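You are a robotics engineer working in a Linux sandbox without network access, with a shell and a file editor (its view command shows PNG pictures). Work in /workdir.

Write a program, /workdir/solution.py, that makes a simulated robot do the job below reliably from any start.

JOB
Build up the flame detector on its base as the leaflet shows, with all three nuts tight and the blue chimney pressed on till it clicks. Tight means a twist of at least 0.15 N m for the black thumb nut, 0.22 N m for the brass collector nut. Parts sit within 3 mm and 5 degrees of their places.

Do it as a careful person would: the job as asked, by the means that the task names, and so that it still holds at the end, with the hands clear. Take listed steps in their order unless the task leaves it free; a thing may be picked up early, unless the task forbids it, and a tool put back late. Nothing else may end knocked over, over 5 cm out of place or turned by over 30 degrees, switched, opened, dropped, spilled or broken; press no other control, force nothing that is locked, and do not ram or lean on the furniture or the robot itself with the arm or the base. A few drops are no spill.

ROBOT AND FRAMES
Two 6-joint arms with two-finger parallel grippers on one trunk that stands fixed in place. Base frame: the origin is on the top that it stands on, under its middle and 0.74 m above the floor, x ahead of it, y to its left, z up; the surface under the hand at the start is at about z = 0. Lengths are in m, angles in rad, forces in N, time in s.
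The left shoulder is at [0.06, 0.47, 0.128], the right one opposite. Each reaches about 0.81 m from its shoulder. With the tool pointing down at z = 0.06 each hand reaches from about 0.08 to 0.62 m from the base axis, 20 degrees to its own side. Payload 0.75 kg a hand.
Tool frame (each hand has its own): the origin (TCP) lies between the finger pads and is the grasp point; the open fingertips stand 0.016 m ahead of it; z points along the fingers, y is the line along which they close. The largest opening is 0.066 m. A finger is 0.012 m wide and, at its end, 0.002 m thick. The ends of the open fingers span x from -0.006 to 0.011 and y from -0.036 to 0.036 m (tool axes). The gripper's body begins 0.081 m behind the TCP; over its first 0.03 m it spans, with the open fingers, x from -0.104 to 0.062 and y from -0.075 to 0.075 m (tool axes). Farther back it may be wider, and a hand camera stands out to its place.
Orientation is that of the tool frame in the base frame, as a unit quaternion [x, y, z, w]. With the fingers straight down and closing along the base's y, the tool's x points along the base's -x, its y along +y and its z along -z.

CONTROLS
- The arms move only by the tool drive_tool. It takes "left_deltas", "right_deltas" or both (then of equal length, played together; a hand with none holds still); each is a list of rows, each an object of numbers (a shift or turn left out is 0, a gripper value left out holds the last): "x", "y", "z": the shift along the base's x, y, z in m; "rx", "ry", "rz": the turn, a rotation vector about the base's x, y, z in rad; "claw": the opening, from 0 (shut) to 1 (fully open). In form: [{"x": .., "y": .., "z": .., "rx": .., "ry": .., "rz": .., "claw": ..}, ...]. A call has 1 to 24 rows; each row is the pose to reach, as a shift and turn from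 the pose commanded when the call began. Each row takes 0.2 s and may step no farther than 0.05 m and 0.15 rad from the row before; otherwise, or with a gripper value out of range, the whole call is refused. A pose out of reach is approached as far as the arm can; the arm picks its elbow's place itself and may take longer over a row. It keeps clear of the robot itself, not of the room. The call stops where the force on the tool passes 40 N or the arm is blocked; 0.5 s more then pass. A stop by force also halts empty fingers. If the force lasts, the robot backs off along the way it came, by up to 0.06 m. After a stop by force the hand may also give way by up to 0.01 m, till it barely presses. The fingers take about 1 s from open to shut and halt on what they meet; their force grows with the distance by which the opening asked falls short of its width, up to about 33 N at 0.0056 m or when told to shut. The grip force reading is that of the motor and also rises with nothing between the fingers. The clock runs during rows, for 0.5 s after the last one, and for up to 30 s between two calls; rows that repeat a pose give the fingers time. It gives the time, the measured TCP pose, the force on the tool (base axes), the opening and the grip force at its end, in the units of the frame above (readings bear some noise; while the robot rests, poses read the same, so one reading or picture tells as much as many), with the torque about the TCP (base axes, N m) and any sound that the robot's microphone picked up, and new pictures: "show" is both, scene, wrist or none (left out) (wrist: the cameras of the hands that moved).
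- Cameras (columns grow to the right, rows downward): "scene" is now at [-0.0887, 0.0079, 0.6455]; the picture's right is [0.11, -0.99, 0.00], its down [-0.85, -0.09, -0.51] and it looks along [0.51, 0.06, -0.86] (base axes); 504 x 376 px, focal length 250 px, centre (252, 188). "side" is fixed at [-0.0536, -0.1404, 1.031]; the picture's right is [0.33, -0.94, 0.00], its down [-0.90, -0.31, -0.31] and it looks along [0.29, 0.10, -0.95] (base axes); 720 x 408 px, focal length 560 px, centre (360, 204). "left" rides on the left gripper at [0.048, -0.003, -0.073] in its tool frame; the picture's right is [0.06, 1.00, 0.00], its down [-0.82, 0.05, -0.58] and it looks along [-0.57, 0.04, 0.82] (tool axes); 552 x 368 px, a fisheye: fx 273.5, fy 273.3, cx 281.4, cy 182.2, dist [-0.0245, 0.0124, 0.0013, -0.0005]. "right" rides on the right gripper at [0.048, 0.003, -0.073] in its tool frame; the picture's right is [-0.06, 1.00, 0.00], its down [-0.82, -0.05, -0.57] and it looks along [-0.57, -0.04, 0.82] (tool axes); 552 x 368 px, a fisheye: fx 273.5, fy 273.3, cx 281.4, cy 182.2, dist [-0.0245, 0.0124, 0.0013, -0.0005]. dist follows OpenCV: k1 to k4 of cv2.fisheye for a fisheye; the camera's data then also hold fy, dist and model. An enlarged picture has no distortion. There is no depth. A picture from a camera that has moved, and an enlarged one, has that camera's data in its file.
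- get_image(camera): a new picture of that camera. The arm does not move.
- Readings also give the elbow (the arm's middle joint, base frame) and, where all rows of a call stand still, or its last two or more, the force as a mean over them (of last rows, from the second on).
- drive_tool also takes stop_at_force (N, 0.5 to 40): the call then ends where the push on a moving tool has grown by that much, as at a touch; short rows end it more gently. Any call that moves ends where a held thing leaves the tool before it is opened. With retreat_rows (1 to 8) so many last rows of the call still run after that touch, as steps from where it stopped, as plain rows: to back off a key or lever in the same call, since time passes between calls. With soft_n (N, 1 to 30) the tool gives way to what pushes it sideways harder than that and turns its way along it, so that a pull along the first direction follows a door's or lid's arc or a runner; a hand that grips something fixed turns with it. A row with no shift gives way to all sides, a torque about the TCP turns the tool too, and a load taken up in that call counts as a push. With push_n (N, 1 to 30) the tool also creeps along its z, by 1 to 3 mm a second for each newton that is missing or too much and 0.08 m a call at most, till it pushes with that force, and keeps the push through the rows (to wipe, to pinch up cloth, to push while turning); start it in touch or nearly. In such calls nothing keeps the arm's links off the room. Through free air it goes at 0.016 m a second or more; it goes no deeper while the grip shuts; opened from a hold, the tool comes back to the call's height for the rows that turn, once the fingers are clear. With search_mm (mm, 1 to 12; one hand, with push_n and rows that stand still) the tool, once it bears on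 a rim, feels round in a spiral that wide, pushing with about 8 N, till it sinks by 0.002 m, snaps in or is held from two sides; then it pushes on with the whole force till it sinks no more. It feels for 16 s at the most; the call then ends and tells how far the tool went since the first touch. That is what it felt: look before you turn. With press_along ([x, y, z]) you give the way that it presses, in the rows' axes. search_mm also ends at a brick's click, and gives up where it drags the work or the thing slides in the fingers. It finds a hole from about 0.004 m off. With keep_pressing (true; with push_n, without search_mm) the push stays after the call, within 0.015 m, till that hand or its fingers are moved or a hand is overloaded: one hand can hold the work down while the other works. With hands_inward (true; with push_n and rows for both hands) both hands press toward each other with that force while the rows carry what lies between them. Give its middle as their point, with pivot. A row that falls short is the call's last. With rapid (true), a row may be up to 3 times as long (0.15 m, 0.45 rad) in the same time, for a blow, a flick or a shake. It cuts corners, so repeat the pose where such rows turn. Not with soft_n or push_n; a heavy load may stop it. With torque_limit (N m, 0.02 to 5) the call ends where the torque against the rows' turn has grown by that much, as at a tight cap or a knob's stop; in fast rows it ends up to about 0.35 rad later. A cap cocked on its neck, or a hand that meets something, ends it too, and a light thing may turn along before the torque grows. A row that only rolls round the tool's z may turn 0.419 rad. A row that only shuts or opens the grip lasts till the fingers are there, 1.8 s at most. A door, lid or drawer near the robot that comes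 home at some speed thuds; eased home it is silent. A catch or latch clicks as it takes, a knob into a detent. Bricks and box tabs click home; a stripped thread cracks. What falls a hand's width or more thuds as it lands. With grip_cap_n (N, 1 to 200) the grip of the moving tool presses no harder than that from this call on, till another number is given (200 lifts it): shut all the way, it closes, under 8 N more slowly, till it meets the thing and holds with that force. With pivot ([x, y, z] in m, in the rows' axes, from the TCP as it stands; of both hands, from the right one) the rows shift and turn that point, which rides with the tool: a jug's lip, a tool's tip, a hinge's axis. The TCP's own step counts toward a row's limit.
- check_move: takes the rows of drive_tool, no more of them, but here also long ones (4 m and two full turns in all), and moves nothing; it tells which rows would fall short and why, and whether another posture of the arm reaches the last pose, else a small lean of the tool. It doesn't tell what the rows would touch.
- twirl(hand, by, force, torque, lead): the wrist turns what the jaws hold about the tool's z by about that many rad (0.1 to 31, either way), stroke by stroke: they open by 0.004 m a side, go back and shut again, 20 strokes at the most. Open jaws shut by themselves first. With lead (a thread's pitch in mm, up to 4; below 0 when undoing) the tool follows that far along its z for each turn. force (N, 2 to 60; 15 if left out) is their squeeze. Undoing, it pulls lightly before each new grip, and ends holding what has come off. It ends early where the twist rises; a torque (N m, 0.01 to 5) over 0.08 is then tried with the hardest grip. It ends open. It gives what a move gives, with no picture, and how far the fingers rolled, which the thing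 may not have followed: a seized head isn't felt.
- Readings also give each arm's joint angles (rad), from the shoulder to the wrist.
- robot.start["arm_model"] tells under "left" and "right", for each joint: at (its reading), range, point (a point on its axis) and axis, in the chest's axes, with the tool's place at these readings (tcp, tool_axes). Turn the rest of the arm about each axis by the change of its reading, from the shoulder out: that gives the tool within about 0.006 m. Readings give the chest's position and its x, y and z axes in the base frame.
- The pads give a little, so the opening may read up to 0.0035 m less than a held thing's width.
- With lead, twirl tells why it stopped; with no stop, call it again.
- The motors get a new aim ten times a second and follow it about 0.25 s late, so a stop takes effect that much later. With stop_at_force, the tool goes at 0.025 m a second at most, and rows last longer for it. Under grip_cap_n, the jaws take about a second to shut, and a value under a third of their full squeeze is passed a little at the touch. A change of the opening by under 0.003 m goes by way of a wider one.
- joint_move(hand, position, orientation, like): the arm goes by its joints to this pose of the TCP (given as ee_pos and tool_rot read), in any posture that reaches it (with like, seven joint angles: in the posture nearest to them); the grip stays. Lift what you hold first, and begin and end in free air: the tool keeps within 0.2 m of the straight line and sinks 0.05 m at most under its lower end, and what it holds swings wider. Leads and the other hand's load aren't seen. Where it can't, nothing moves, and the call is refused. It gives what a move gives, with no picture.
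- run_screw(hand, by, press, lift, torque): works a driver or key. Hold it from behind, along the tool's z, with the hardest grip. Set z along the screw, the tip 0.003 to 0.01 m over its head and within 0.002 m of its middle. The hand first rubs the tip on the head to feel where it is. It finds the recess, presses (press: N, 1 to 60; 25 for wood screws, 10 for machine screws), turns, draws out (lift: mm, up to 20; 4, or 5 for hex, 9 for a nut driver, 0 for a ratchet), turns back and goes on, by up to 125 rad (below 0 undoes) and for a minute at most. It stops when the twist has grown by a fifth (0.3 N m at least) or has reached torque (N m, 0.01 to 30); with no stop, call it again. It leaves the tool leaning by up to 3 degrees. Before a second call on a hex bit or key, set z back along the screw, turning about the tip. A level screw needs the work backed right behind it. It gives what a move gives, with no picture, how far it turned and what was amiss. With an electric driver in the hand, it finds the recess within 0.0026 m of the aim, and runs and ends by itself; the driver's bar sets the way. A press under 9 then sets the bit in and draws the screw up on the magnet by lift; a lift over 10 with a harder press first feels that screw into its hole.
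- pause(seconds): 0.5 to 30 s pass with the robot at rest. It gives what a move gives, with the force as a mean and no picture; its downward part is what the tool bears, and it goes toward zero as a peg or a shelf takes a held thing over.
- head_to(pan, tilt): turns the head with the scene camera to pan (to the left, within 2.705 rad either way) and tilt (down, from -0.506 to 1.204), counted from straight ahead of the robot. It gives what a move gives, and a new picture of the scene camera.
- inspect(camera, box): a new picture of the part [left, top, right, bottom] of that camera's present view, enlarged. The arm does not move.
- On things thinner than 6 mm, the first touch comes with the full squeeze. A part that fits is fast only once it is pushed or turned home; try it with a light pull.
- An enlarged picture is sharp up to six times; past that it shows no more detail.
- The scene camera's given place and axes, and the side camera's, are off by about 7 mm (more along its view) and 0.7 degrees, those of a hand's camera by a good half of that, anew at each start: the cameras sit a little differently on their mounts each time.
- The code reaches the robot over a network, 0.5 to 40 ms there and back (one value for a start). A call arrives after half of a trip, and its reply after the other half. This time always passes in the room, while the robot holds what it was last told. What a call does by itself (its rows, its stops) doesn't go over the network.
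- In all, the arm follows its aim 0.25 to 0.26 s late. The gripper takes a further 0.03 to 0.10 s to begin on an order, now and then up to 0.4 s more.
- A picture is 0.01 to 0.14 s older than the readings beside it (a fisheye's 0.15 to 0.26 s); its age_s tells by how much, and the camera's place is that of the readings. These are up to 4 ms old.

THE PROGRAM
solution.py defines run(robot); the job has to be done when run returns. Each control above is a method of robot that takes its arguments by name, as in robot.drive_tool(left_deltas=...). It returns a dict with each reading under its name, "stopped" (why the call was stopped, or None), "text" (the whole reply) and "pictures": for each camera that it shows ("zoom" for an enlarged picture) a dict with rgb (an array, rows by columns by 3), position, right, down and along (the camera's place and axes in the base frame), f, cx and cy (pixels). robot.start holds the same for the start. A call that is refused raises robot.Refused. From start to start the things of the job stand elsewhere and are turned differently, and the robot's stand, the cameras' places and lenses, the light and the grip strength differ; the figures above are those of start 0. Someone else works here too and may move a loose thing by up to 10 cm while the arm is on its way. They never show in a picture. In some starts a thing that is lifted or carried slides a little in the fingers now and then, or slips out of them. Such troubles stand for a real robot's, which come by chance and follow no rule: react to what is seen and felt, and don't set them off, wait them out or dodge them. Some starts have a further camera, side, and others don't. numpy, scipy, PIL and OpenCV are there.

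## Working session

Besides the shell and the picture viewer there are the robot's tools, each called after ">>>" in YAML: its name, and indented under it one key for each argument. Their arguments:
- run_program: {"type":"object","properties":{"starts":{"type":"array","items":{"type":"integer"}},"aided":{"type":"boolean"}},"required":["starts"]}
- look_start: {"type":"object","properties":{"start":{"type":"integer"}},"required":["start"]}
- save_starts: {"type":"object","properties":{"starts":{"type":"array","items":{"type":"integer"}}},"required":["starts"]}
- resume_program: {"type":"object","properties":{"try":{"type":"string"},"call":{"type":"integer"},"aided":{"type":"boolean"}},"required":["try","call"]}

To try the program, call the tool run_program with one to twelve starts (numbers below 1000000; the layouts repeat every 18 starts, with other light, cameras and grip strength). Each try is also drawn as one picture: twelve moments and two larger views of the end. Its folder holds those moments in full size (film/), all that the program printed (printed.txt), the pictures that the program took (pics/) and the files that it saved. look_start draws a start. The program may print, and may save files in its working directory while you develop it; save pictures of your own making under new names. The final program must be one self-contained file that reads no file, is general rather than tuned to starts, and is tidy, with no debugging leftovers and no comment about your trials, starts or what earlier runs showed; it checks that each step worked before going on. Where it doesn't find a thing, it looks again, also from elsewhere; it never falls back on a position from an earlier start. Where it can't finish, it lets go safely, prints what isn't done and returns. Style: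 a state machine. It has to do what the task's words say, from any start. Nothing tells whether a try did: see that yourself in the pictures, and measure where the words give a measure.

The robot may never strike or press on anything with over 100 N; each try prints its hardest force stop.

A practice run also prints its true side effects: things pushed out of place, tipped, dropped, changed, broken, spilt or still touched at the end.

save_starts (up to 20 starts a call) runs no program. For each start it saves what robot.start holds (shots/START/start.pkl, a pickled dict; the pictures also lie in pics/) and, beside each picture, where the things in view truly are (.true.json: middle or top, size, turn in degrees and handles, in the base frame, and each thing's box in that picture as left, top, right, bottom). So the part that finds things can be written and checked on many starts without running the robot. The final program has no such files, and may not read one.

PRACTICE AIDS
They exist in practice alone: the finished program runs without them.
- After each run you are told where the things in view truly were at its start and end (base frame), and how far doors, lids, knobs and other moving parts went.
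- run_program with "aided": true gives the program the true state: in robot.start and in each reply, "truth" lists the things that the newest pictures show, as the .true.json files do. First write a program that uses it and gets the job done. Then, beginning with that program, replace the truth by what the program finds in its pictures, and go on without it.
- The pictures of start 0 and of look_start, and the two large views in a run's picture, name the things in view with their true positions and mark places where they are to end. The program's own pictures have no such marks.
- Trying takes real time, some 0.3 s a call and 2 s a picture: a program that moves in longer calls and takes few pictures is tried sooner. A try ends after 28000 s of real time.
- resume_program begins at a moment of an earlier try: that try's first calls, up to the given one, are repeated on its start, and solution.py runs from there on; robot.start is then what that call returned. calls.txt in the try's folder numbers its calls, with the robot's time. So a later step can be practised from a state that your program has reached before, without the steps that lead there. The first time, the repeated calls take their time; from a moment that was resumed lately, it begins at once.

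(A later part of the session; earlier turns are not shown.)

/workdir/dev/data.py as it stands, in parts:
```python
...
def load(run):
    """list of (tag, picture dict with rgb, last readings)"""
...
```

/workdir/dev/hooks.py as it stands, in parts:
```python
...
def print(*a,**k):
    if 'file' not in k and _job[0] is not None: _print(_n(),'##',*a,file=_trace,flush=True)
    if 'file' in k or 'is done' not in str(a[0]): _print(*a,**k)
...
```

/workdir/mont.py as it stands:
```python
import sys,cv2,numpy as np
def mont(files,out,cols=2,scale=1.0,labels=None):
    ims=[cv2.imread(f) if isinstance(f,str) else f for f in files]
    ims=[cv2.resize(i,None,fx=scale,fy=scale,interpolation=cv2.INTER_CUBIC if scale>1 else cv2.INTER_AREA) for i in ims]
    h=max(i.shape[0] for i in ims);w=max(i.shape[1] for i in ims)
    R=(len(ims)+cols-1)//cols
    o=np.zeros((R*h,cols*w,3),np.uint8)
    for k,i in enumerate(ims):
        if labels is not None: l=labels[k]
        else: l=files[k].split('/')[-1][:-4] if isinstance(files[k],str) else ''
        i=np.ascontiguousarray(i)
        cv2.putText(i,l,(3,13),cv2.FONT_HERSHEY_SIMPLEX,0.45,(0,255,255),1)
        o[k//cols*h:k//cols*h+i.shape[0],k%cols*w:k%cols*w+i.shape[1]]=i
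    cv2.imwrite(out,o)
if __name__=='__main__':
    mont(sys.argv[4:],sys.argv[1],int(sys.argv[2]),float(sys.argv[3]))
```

View /tmp/m.png

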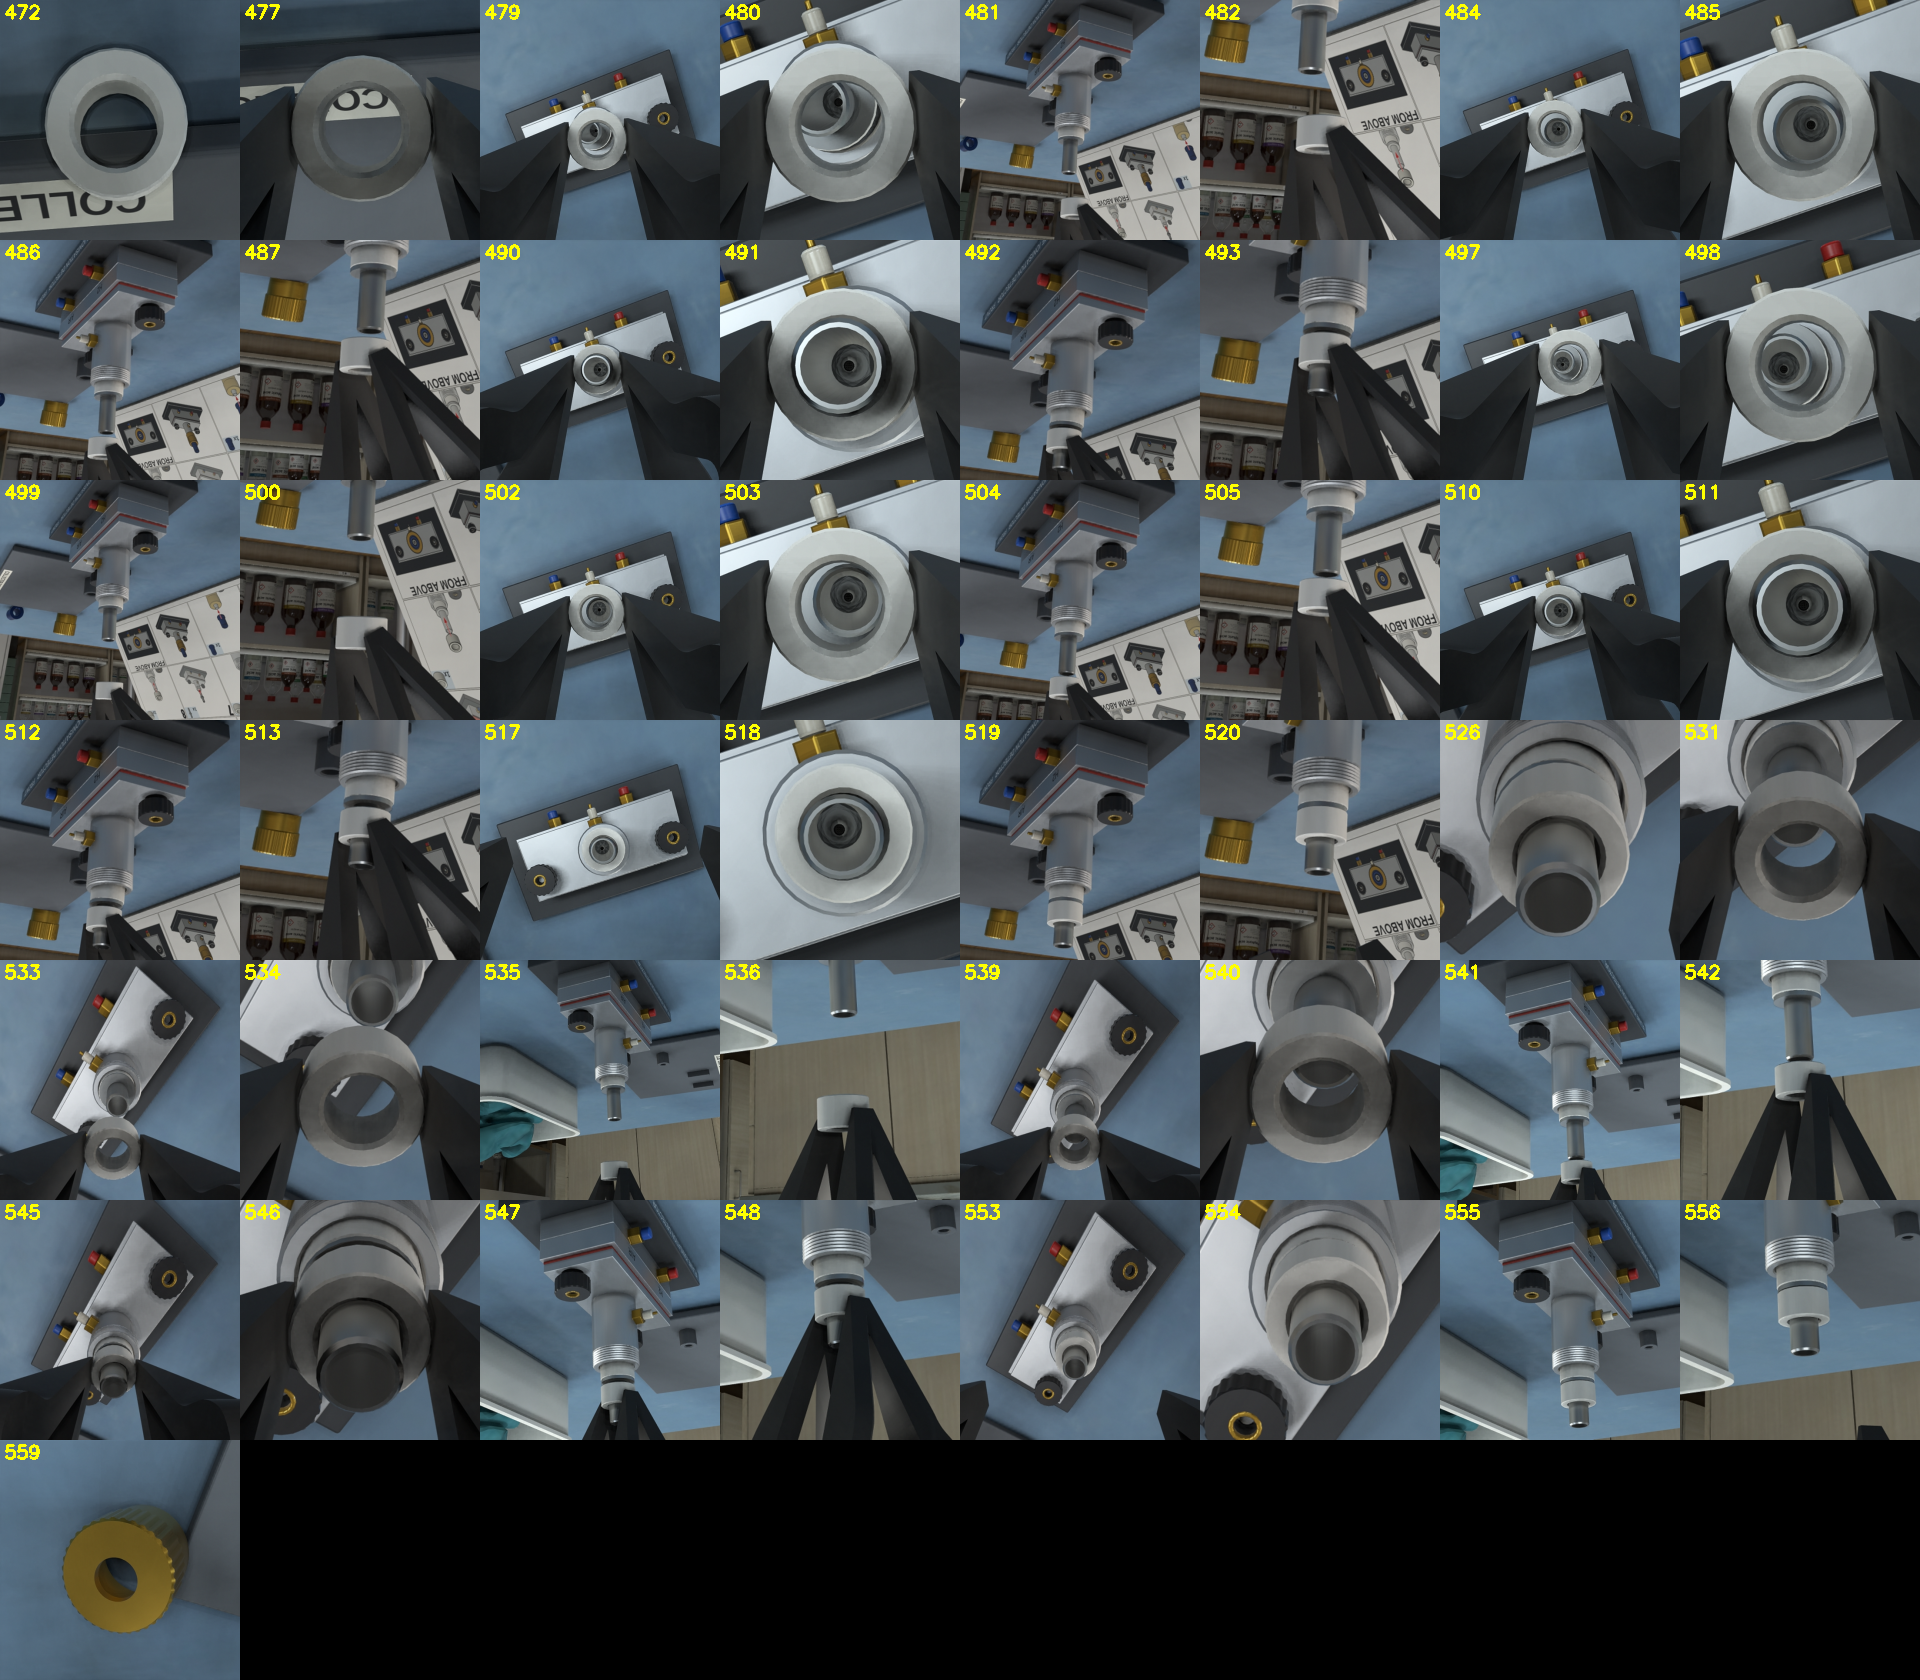

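```bash
cd /workdir/runs/022_start112; python3 - <<'E'
import cv2,numpy as np,glob,os
fs=sorted((int(os.path.basename(f).split('_')[0]),f) for f in glob.glob('pics/*_scene.png'))
ref=None
for i,f in fs:
    g=cv2.imread(f,0).astype(np.float32)[55:135,245:375]
    if ref is None and i>0: ref=g
    if ref is not None: print(i,np.round(cv2.phaseCorrelate(ref,g)[0],2),round(float(np.abs(g-ref).mean()),1))
print(sorted(os.listdir('film')))
E
cd /workdir; python3 dev/unused.py; awk 'length>120' src/*.py
```

```text
5 [0.5 0. ] 0.0
154 [ 0.5  -0.02] 2.5
496 [ 0.3  -1.24] 24.6
611 [ 0.3  -1.23] 24.6
630 [ 0.29 -1.24] 24.6
652 [ 0.3  -1.25] 24.6
688 [ 0.3  -1.25] 24.7
704 [ 0.3  -1.24] 24.7
718 [ 0.3  -1.24] 24.6
763 [ 0.29 -1.24] 24.6
809 [ 0.29 -1.24] 24.6
855 [ 0.29 -1.24] 24.7
884 [ 0.29 -1.25] 24.7
898 [ 0.29 -1.25] 24.7
['00_0s.png', '01_47s.png', '02_154s.png', '03_245s.png', '04_386s.png', '05_744s.png', '06_925s.png', '07_1209s.png', '08_1378s.png', '09_1580s.png', '10_1957s.png', '11_2010s.png']
unused []
undefined set()
nearly_from_the_top 1192 {'arm'}
edges 258 {'eye'}
edges 308 {'spacing', 'eye'}
```

```bash
cd /workdir/runs/022_start112; python3 - <<'E'
import cv2,numpy as np,glob,os,json
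fs=sorted(glob.glob('film/*.png')); ref=None
for f in fs[1:9]:
    im=cv2.imread(f,0); g=cv2.resize(im,(504,376)).astype(np.float32)[60:90,330:375]
    if ref is None: ref=g
    print(f,round(float(np.abs(g-ref).mean()),1))
for i,f in sorted((int(os.path.basename(f).split('_')[0]),f) for f in glob.glob('pics/*_zoom.json')):
    p=json.load(open(f))
    if 150<i<496 and p['position'][0]>0.34: print(i,p['position'],p['along'])
E
python3 ../../mont.py /tmp/m.png 3 1 pics/154_scene.png pics/157_zoom.png pics/158_zoom.png
```

```text
film/01_47s.png 0.0
film/02_154s.png 0.3
film/03_245s.png 0.3
film/04_386s.png 1.3
film/05_744s.png 1.7
film/06_925s.png 1.7
film/07_1209s.png 15.7
film/08_1378s.png 15.6
299 [0.3827, -0.4021, 0.0932] [-0.3149, 0.8482, -0.4259]
304 [0.3777, -0.3979, 0.0831] [-0.3286, 0.8483, -0.4152]
486 [0.3544, -0.3631, 0.1668] [0.6992, 0.2685, -0.6626]
489 [0.4058, -0.4001, 0.1681] [0.225, 0.662, -0.7149]
```

View /tmp/m.png

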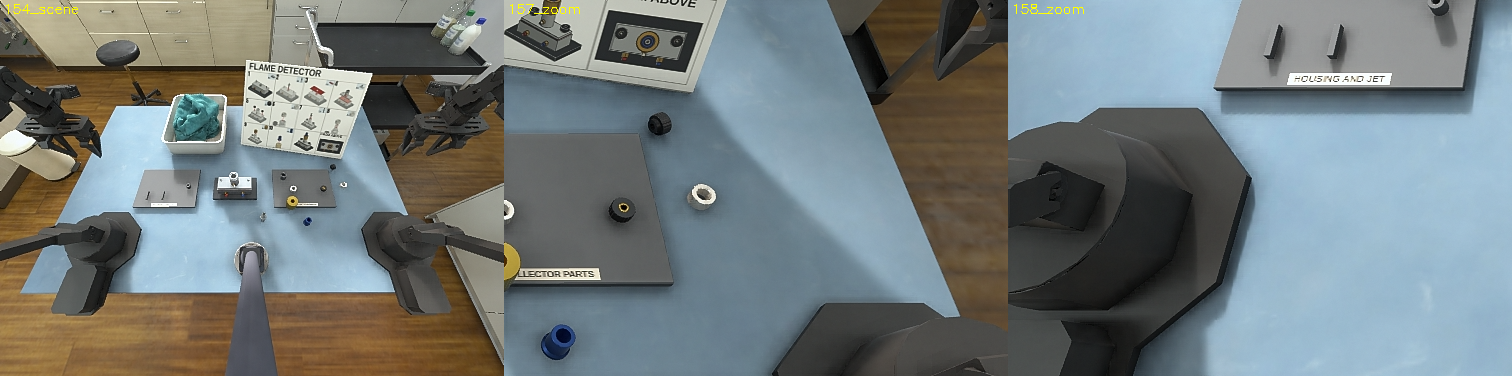

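```bash
cd /workdir; cmp solution.py dev/solution_022.py && echo same; cd runs/022_start112; python3 ../../mont.py /tmp/m.png 4 0.9 pics/486_zoom.png pics/489_zoom.png pics/496_scene.png pics/499_zoom.png; for i in 486 489; do cat pics/${i}_zoom.json; echo; done; sed -n 430,446p calls.txt | tr '\n' ';'; ls pics | grep -E '^(4[789][0-9]|50[0-9]|51[0-9])_.*png' | tr '\n' ' '
```

```text
same
{"position": [0.3544, -0.3631, 0.1668], "right": [-0.335, 0.9418, 0.0282], "down": [0.6315, 0.2023, 0.7485], "along": [0.6992, 0.2685, -0.6626], "f": 966.6, "cx": 273.3, "cy": 570.3, "age_s": 0.207}
{"position": [0.4058, -0.4001, 0.1681], "right": [-0.9691, 0.0759, -0.2347], "down": [-0.1012, 0.7457, 0.6586], "along": [0.225, 0.662, -0.7149], "f": 1025.0, "cx": 260.1, "cy": 590.1, "age_s": 0.199}
430 938.8 s inspect;431 938.8 s inspect;432 938.8 s inspect;433 938.8 s inspect;434 945.2 s drive_tool;435 950.1 s drive_tool;436 950.2 s inspect;437 955.1 s drive_tool;438 960.0 s drive_tool;439 960.0 s inspect;440 965.7 s drive_tool;441 967.9 s drive_tool;442 972.8 s drive_tool;443 974.4 s drive_tool;444 979.3 s drive_tool;445 980.3 s head_to;446 980.3 s inspect;473_zoom.png 474_zoom.png 475_zoom.png 476_zoom.png 480_zoom.png 481_zoom.png 482_zoom.png 483_zoom.png 486_zoom.png 489_zoom.png 496_scene.png 497_zoom.png 498_zoom.png 499_zoom.png 500_zoom.png 501_zoom.png 502_zoom.png 505_zoom.png 514_zoom.png 
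```

View /tmp/m.png

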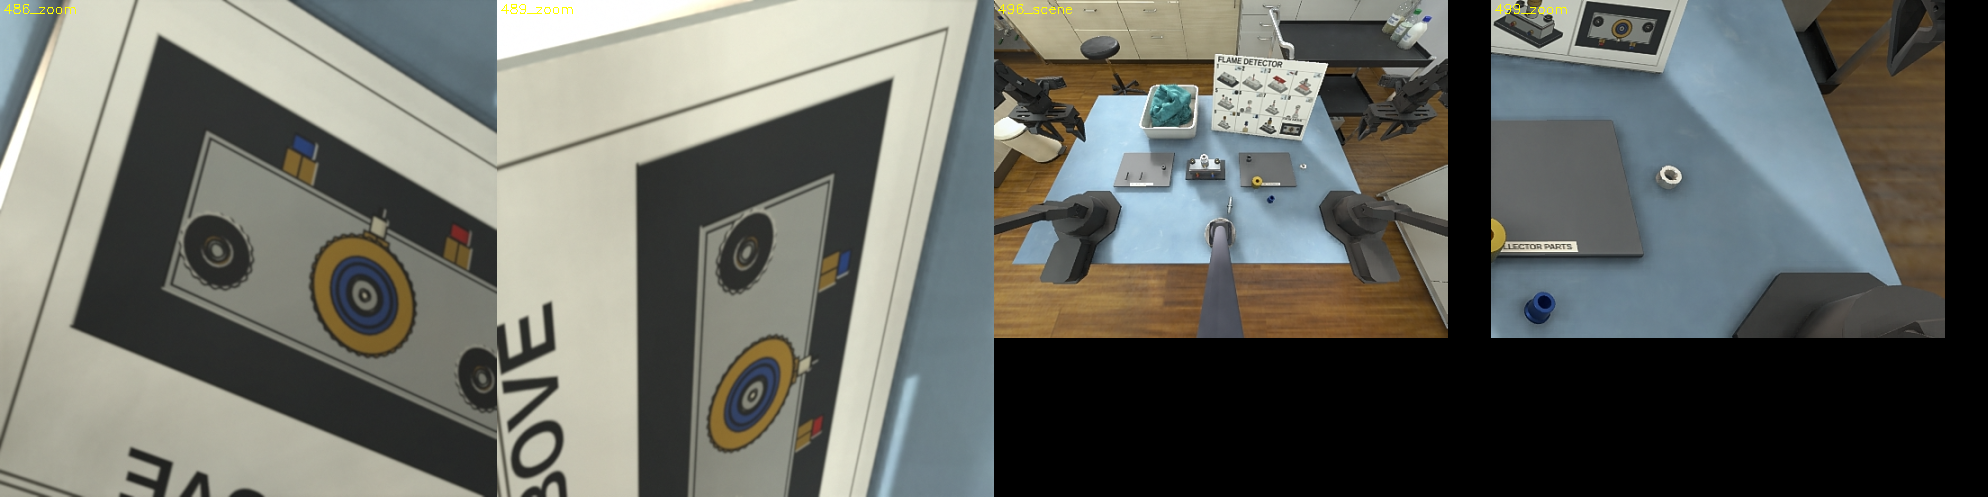

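```bash
cd /workdir; ls; ls dev runs | head -120; wc -l src/*.py; diff -r src dev/src_022 | head -150
```

```text
__pycache__
dev
mont.py
pics
runs
shots
solution.py
src
start0
dev:
again.py
aided.py
all_sc.sh
armerr.py
armerr2.py
armerr3.py
bad.awk
band.py
base_fits.pkl
build.sh
calls.py
data.py
dimfit.py
e1.py
e2.py
e3.py
e4.py
e5.py
e5lib.py
e6.py
e7.py
e8.py
e9.py
ed.py
h.py
heard.py
hooks.py
hov.py
jq.py
lag.py
lagfit.py
lib.py
m_all.py
m_base.py
m_base2.py
m_finger.py
m_finger2.py
m_jet.py
m_jet2.py
m_parts.py
obs.py
obserr.py
record.py
replay.py
resume.py
rl.sh
scenes.py
sheet.py
sol010.py
solution_022.py
src_016
src_017
src_019
src_020
src_022
sum.sh
t_all.py
t_case.py
t_case2.py
t_centre.py
t_exam.py
t_far.py
t_lying.py
t_nut.py
t_obs.py
t_plan.py
t_sc.py
t_scene.py
t_slid.py
t_srch.py
t_starts.py
t_tube.py
t_twist.py
t_wide.py
tr.sh
tt.py
unused.py
x_centre.py
x_nudge.py
x_snap.py
xlib.py

runs:
002_start0
003_start0
004_start0
004_start1
005_start0
005_start4
005_start6
005_start7
005_start8
006_start0
006_start1
006_start11
006_start3
006_start5
006_start9
007_start14
007_start9
008_start14
009_start0
009_start1
009_start21
009_start3
010_start11
010_start3
011_start0
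011_start1
011_start12
011_start13
011_start3
011_start5
012_start3
013_start0
013_start1
013_start12
013_start13
013_start3
   313 src/a_geometry.py
   161 src/b_parts.py
   295 src/c_vision.py
   262 src/d_arm.py
   348 src/e_plan.py
   234 src/f_scene.py
   737 src/g_job.py
  2350 total
diff -r src/g_job.py dev/src_022/g_job.py
182c182
<         """Sees how the part sits in the fingers. If that cannot be made out time and again, it is taken up afresh."""
---
>         """Sees how the part sits in the fingers."""
185c185
<         found = self.find_held(arm.look(apply(T, kind.points), 9 * MM), T)
---
>         found = self.find_held(arm.look(apply(T, kind.points), 7 * MM), T)
188c188
<         return self.hover if found.support > SEEN or not self.tries else self.set_down
---
>         return self.hover
591,603c591,599
< 
<         def sought(near, turns, shares, radius):
<             waist = pose(apply(near, kind.waist), arm.tool[:3, :3])
<             swung = [waist @ pose(R=about_y(turn * DEG)) @ inv(waist) @ near for turn in turns]
<             guesses = [V for U in swung for V in nearer_and_farther(view, U, shares)]
<             return locate(view, kind.body, guesses, radius, self.held_belief(), [arm.hand()], 1)
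<         found = locate(view, kind.body, [T], 4 * MM, self.held_belief(), [arm.hand()])
<         if found.support > 0.55:
<             return found
<         farther = best(sought(T, turns, np.arange(0.88, 1.17, 0.04), 15 * MM)
<                        for turns in np.arange(-35, 36, 5).reshape(5, 3))
<         farther = best([farther, sought(farther.T, range(-9, 10, 3), np.arange(0.96, 1.05, 0.02), 5 * MM)])
<         return farther if farther.support > found.support + 0.08 else found
---
>         belief = self.held_belief()
>         found = locate(view, kind.body, [T], 4 * MM, belief, [arm.hand()])
>         if found.support < 0.45:
>             waist = pose(apply(T, kind.waist), arm.tool[:3, :3])
>             swung = [waist @ pose(R=about_y(a)) @ inv(waist) @ T for a in np.arange(-40, 41, 10) * DEG]
>             guesses = [U for T in swung for U in nearer_and_farther(view, T, (0.96, 1, 1.04))]
>             farther = locate(view, kind.body, guesses, 8 * MM, belief, [arm.hand()], 1, 8)
>             found = farther if farther.support > found.support + 0.08 else found
>         return found
```

```bash
cd /workdir; cat src/f_scene.py
```

```text
# ---------------------------------------------------------------------------
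# Finding the things on the table
# ---------------------------------------------------------------------------

TABLE = grid([-0.09, 0.58], [-0.54, 0.54], [0.0])
WORK_AREA = grid([-0.07, 0.46], [-0.48, 0.48], [0, 0.05])
WITHIN_REACH = Prism(rectangle(-70, 550, -490, 490), -1, 0)
CELL = 0.75 * MM
TILE = np.array([126, 94])
LOOK_ALIKE = INSULATOR, THUMB_NUT, TUBE, JET
PLAIN_FIRST = GASKET, BRASS_NUT, CHIMNEY, HOUSING, *LOOK_ALIKE
LIKELY, SEEN, SURE = 0.2, 0.3, 0.5
ON_THE_TABLE = Belief([0.01, 0.01, MM], np.array([0.2, 0.2, 4]) * DEG)


def overhead(pictures, T):
    """Pictures from one place, joined in the first one's light and redrawn as if the camera looked straight down.
    T is the first picture's pose."""
    eye, size = T[:3, 3], tuple((np.ptp(TABLE, axis=0)[1::-1] / CELL).astype(int))
    centre = (TABLE.max(0) - eye)[1::-1] / CELL
    down, rgb = pose(eye, np.column_stack([-Y, -X, -Z])), None

    def lens(f, cx, cy):
        return np.array([[f, 0, cx - 0.5], [0, f, cy - 0.5], [0, 0, 1]])
    for picture in pictures:
        turn = (inv(T @ inv(camera_pose(pictures[0])) @ camera_pose(picture)) @ down)[:3, :3]
        H = lens(picture["f"], picture["cx"], picture["cy"]) @ turn @ np.linalg.inv(lens(eye[2] / CELL, *centre))
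        drawn = cv2.warpPerspective(picture["rgb"].astype(np.float32), H, size, borderValue=[np.nan] * 3,
                                    flags=cv2.INTER_LINEAR | cv2.WARP_INVERSE_MAP)
        if rgb is None:
            rgb = first = drawn
        else:
            gain = np.nanmedian((first[::4, ::4] + 1) / (drawn[::4, ::4] + 1), axis=(0, 1))
            rgb = np.where(np.isnan(drawn), rgb, drawn * gain)
    rgb = np.where(np.isnan(rgb), np.nanmedian(rgb[::8, ::8], axis=(0, 1)), rgb).clip(0, 255).astype(np.uint8)
    return View(dict(rgb=rgb, f=eye[2] / CELL, cx=centre[0], cy=centre[1]), down)


def grown(mask, pixels):
    disc = cv2.getStructuringElement(cv2.MORPH_ELLIPSE, (2 * abs(pixels) + 1,) * 2)
    return (cv2.dilate if pixels > 0 else cv2.erode)(mask.astype(np.uint8), disc) > 0


def like_most_of(view, area):
    """Where the picture has the colour of most of this area, as (in light or in shadow, in light)."""
    colour = np.log(cv2.blur(view.rgb, (3, 3)).astype(np.float32) + 4)
    difference = colour - np.median(colour[area][::7], axis=0)
    brighter = difference.mean(2)
    alike = (np.ptp(difference, axis=2) < 0.13) & (brighter < 0.22)
    return alike, alike & (brighter > -0.2)


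def hidden_by(view, screens, grow=0):
    return np.any([view.covered(body, T, grow) for body, T in screens], 0)


def foreground(view, world, screens, behind):
    """Where the picture shows something other than the table, the fixtures and soft shadows; and where it shows
    anything that is known to stand up from the table."""
    scale = view.f / view.depth(view.on_level(view.size / 2, 0.02)) * MM
    sharp, rims = view.sharp(), np.zeros_like(behind)
    known = hidden_by(view, [*world.robot, *screens, (world.assembly(), world.base),
                             *[(Body(body.members[1]), T) for body, T in world.boards]], int(2 * scale))
    boards = [view.covered(BOARD, T) for _, T in world.boards]
    table, lit = like_most_of(view, ~np.any([known, behind, *boards], 0))
    for board, (_, T) in zip(boards, world.boards):
        if (board & ~known).sum() > 200:
            outer, inner = grown(board, int(3 * scale)), grown(board, -int(3 * scale))
            own, own_lit = like_most_of(view, board & ~known)
            label = view.covered(BOARD_LABEL, T) & grown(view.coloured(WHITE), int(3 * scale))
            table, lit = (table & ~inner) | (own & outer) | label, (lit & ~inner) | (own_lit & outer)
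            rims |= view.covered(BOARD_RIM, T, int(2 * scale)) | label
    textured = grown(grown(sharp & ~known & ~rims, int(5 * scale)), -int(5 * scale))
    other = ~known & (~table | (textured & ~lit))
    thick = grown(grown(other, -int(3 * scale)), int(7 * scale))
    return grown(grown(other & (thick | ~grown(known, int(5 * scale)) & ~grown(rims, int(2 * scale))), -1), 1), known


def shows(view, kind, found, hand):
    """Whether a fit has found its part. The gasket's outline is much like the block's, so its colour must show too."""
    if kind is not GASKET:
        return found.support > SEEN
    inside = view.covered(kind.body, found.T) & ~view.covered(*hand)
    return found.support > SEEN and (view.coloured(kind.colour) & inside).sum() > 0.55 * inside.sum()


def patches(view, world, kind, pixels):
    """The places round which there are most of these pixels, for parts of this kind."""
    size = int(1.3 * kind.radius * view.f / view.depth(view.on_level(view.size / 2, 0.02))) | 1
    heat = cv2.GaussianBlur((pixels & grown(view.sharp(), size // 8)).astype(np.float32), (0, 0), size / 3)
    for _ in range(9):
        _, warmth, _, pixel = cv2.minMaxLoc(heat)
        if warmth > 0.04:
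            cv2.circle(heat, pixel, size * 4 // 5, 0, -1)
            yield world.met(view.eye, view.ray(pixel), kind.middle[2])


def standing(view, world, kind, pixels):
    """The places among these pixels where the outline of a standing part of this kind fits best."""
    hits, cell = [], 60
    for column, row in grid(*[np.arange(0, size, cell) for size in view.size]).astype(int):
        if not kind.keyed and pixels[row:row + cell, column:column + cell].mean() > 0.01:
            middle = world.met(view.eye, view.ray(np.array([column, row]) + cell / 2), kind.middle[2])
            radius = 0.6 * cell * view.depth(middle) / view.f
            hits += slide(view, kind.body, pose(middle - kind.middle), radius, peaks=2)
    places = []
    for _, T in sorted(hits, key=lambda hit: -hit[0]):
        middle = apply(T, kind.middle)
        column, row = np.clip(view.project(middle), 0, view.size - 1).astype(int)
        if len(places) < 6 and pixels[row, column] and all(length(middle - other) > 0.01 for other in places):
            places.append(middle)
            yield middle


def candidates(view, world, kind, unexplained, free, screens, belief):
    """Fits of a kind of part, first where something unexplained has its colour, then at any free place."""
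    coloured = view.coloured(kind.colour)
    for middle in chain(patches(view, world, kind, coloured & unexplained),
                        standing(view, world, kind, grown(coloured, 2) & free)):
        found = locate(view, kind.body, kind.ways_to_lie(middle), 0.7 * kind.radius, belief, screens, 1, 6,
                       lambda T: world.rested(kind, T, view.eye))
        inside = view.covered(kind.body, found.T)
        filled = [min(1.0, (coloured & mask)[inside].sum() / (0.45 * inside.sum() + 1)) for mask in (unexplained, free)]
        found.support = (found.support + 2 * firmness(view, kind.body, found.T, screens)) / 3
        found.support *= max(filled[0], 0.7 * filled[1]) * in_sight(view, kind.body, found.T, screens)
        yield found


class Scene:
    """Surveys the table with the head's camera."""

    def __init__(self, robot, world):
        self.robot, self.world, self.doubted = robot, world, []
        self.pictures, self.view, self.correction = [], None, np.eye(4)

    def photograph(self):
        whole = self.robot.head_to(pan=0.0, tilt=1.08)["pictures"]["scene"]
        view = View(whole, camera_pose(whole))
        pixels = view.project(WORK_AREA)
        low, high = np.clip([pixels.min(0), pixels.max(0)], 0, view.size)
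        counts = np.ceil((high - low - 8) / (TILE - 8)).astype(int)
        corners = grid(*[np.linspace(low[k], high[k] - TILE[k], counts[k]) for k in (0, 1)])
        boxes = [[int(v) for v in (*corner, *(corner + TILE))] for corner in corners]
        self.pictures = [whole] + [self.robot.inspect(camera="scene", box=box)["pictures"]["zoom"] for box in boxes]
        self.redraw()

    def redraw(self):
        self.view = overhead(self.pictures, self.correction @ camera_pose(self.pictures[0]))

    def correct(self, change):
        """Moves the camera by this change, then by what the base and the robot's own feet say of its pose."""
        world = self.world
        self.correction = change @ self.correction
        self.redraw()
        landmarks = Body((world.assembly(), world.base), *[(Body(body.members[0]), T) for body, T in world.robot[1:]])
        belief = Belief(np.array([3, 3, 7]) * MM, 0.6 * DEG, point=world.base[:3, 3])
        found = fit([self.view], landmarks, np.eye(4), belief, world.robot[1:], (16, 12, 8, 6, 4, 3))
        self.correction = inv(found.T) @ self.correction
        self.redraw()

    def find_base(self, view, screens=()):
        body = self.world.assembly()
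        guesses = [pose([0.23, 0, BASE_FEET], about_z(a)) for a in np.arange(-28, 29, 4) * DEG]
        found = locate(view, body, guesses, 0.16, ON_THE_TABLE, screens,
                       adjust=lambda T: pose(view.on_level(view.project(T[:3, 3]), BASE_FEET), T[:3, :3]))
        return levelled(found.T, BASE_FEET) if found.support > SEEN else None

    def find_boards(self, view):
        boards = []
        for body, side in ((HOUSING_BOARD, 1), (COLLECTOR_BOARD, -1)):
            place = self.world.base[:3, 3] * [1, 1, 0] + side * 0.26 * Y
            guesses = [pose(place, about_z(a)) for a in np.arange(-15, 16, 3) * DEG]
            found = locate(view, body, guesses, 0.07, ON_THE_TABLE,
                           adjust=lambda T: pose(view.on_level(view.project(T[:3, 3]), 0), T[:3, :3]))
            if found.support > 0.25:
                boards.append((body, levelled(found.T, 0)))
        return boards

    def find_backdrop(self, view, free):
        """Follows each column of the view from behind the work down to where the table shows."""
        first, last = [int(view.project(np.array([x, 0, 0]))[1]) for x in (0.55, self.world.base[0, 3] + 0.12)]
        shows = grown(free, -3)[first:last]
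        rows = np.where(shows.any(0), shows.argmax(0), last - first).astype(np.float32)
        rows = first + cv2.dilate(median_filter(rows, 61)[None], np.ones((1, 25)))[0]
        points = np.array([view.on_level((column, rows[column]), 0) for column in range(len(rows) - 1, 0, -8)])
        self.world.backdrop = Backdrop(points[:, 1], points[:, 0])

    def find_parts(self, view, kinds, screens=(), caught=False):
        """Adds to the loose parts those of these kinds that the view shows: on the table, or caught on the assembly.
        The small parts look alike, so unsure fits of them must vie for their places. Gives the pixels taken."""
        world, taken, unsure, least = self.world, np.zeros(view.size[::-1], bool), [], SEEN if caught else LIKELY
        behind = view.covered(world.backdrop, np.eye(4)) | ~view.covered(WITHIN_REACH, np.eye(4))
        loose = [(thing.kind.body, thing.T) for thing in world.loose]
        unexplained, known = foreground(view, world, [*screens, *loose], behind)
        if caught:
            unexplained = view.covered(world.assembly(), world.base, 8) & ~hidden_by(view, screens)
            screens, known = [*screens, (world.assembly(), world.base)], ~unexplained
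        others = self.doubted + [Thing(thing.kind, world.base @ thing.T) for thing in world.fitted]

        def accept(kind, found):
            thing, inside = Thing(kind, kind.upright(found.T), caught), view.covered(kind.body, found.T, 4)
            alone = all(length(thing.middle - other.middle) > 14 * MM
                        for other in world.loose + [other for other in others if other.kind is kind])
            sunk = world.assembly().distance(apply(inv(world.base), thing.points)).min() < -6 * MM
            if world.missing(kind) and alone and not sunk and taken[inside].sum() < 0.5 * inside.sum():
                world.loose.append(thing)
                taken[inside] = True
        kinds = [kind for kind in kinds if world.missing(kind)]
        for kind in kinds:
            belief = Belief(np.array([5, 5, 8 if caught else 2]) * MM, (15 if caught else 8) * DEG, point=kind.middle)
            for found in candidates(view, world, kind, unexplained & ~behind & ~taken, ~known & ~behind & ~taken,
                                    screens, belief):
                if found.support > SURE:
                    accept(kind, found)
                elif found.support > least:
                    unsure.append((kind, found))
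                if not world.missing(kind):
                    break
            while unsure and (kind not in LOOK_ALIKE or kind is kinds[-1]):
                unsure.sort(key=lambda pair: pair[1].support)
                accept(*unsure.pop())
        return taken

    def study(self, kinds):
        """Finds the boards, the backdrop and the loose parts of these kinds."""
        world, view = self.world, self.view
        table = like_most_of(view, np.ones(view.size[::-1], bool))[0]
        world.boards, world.loose = self.find_boards(view), []
        self.find_backdrop(view, table)
        if kinds:
            self.find_backdrop(view, table | self.find_parts(view, kinds))
        view.cache.clear()
```

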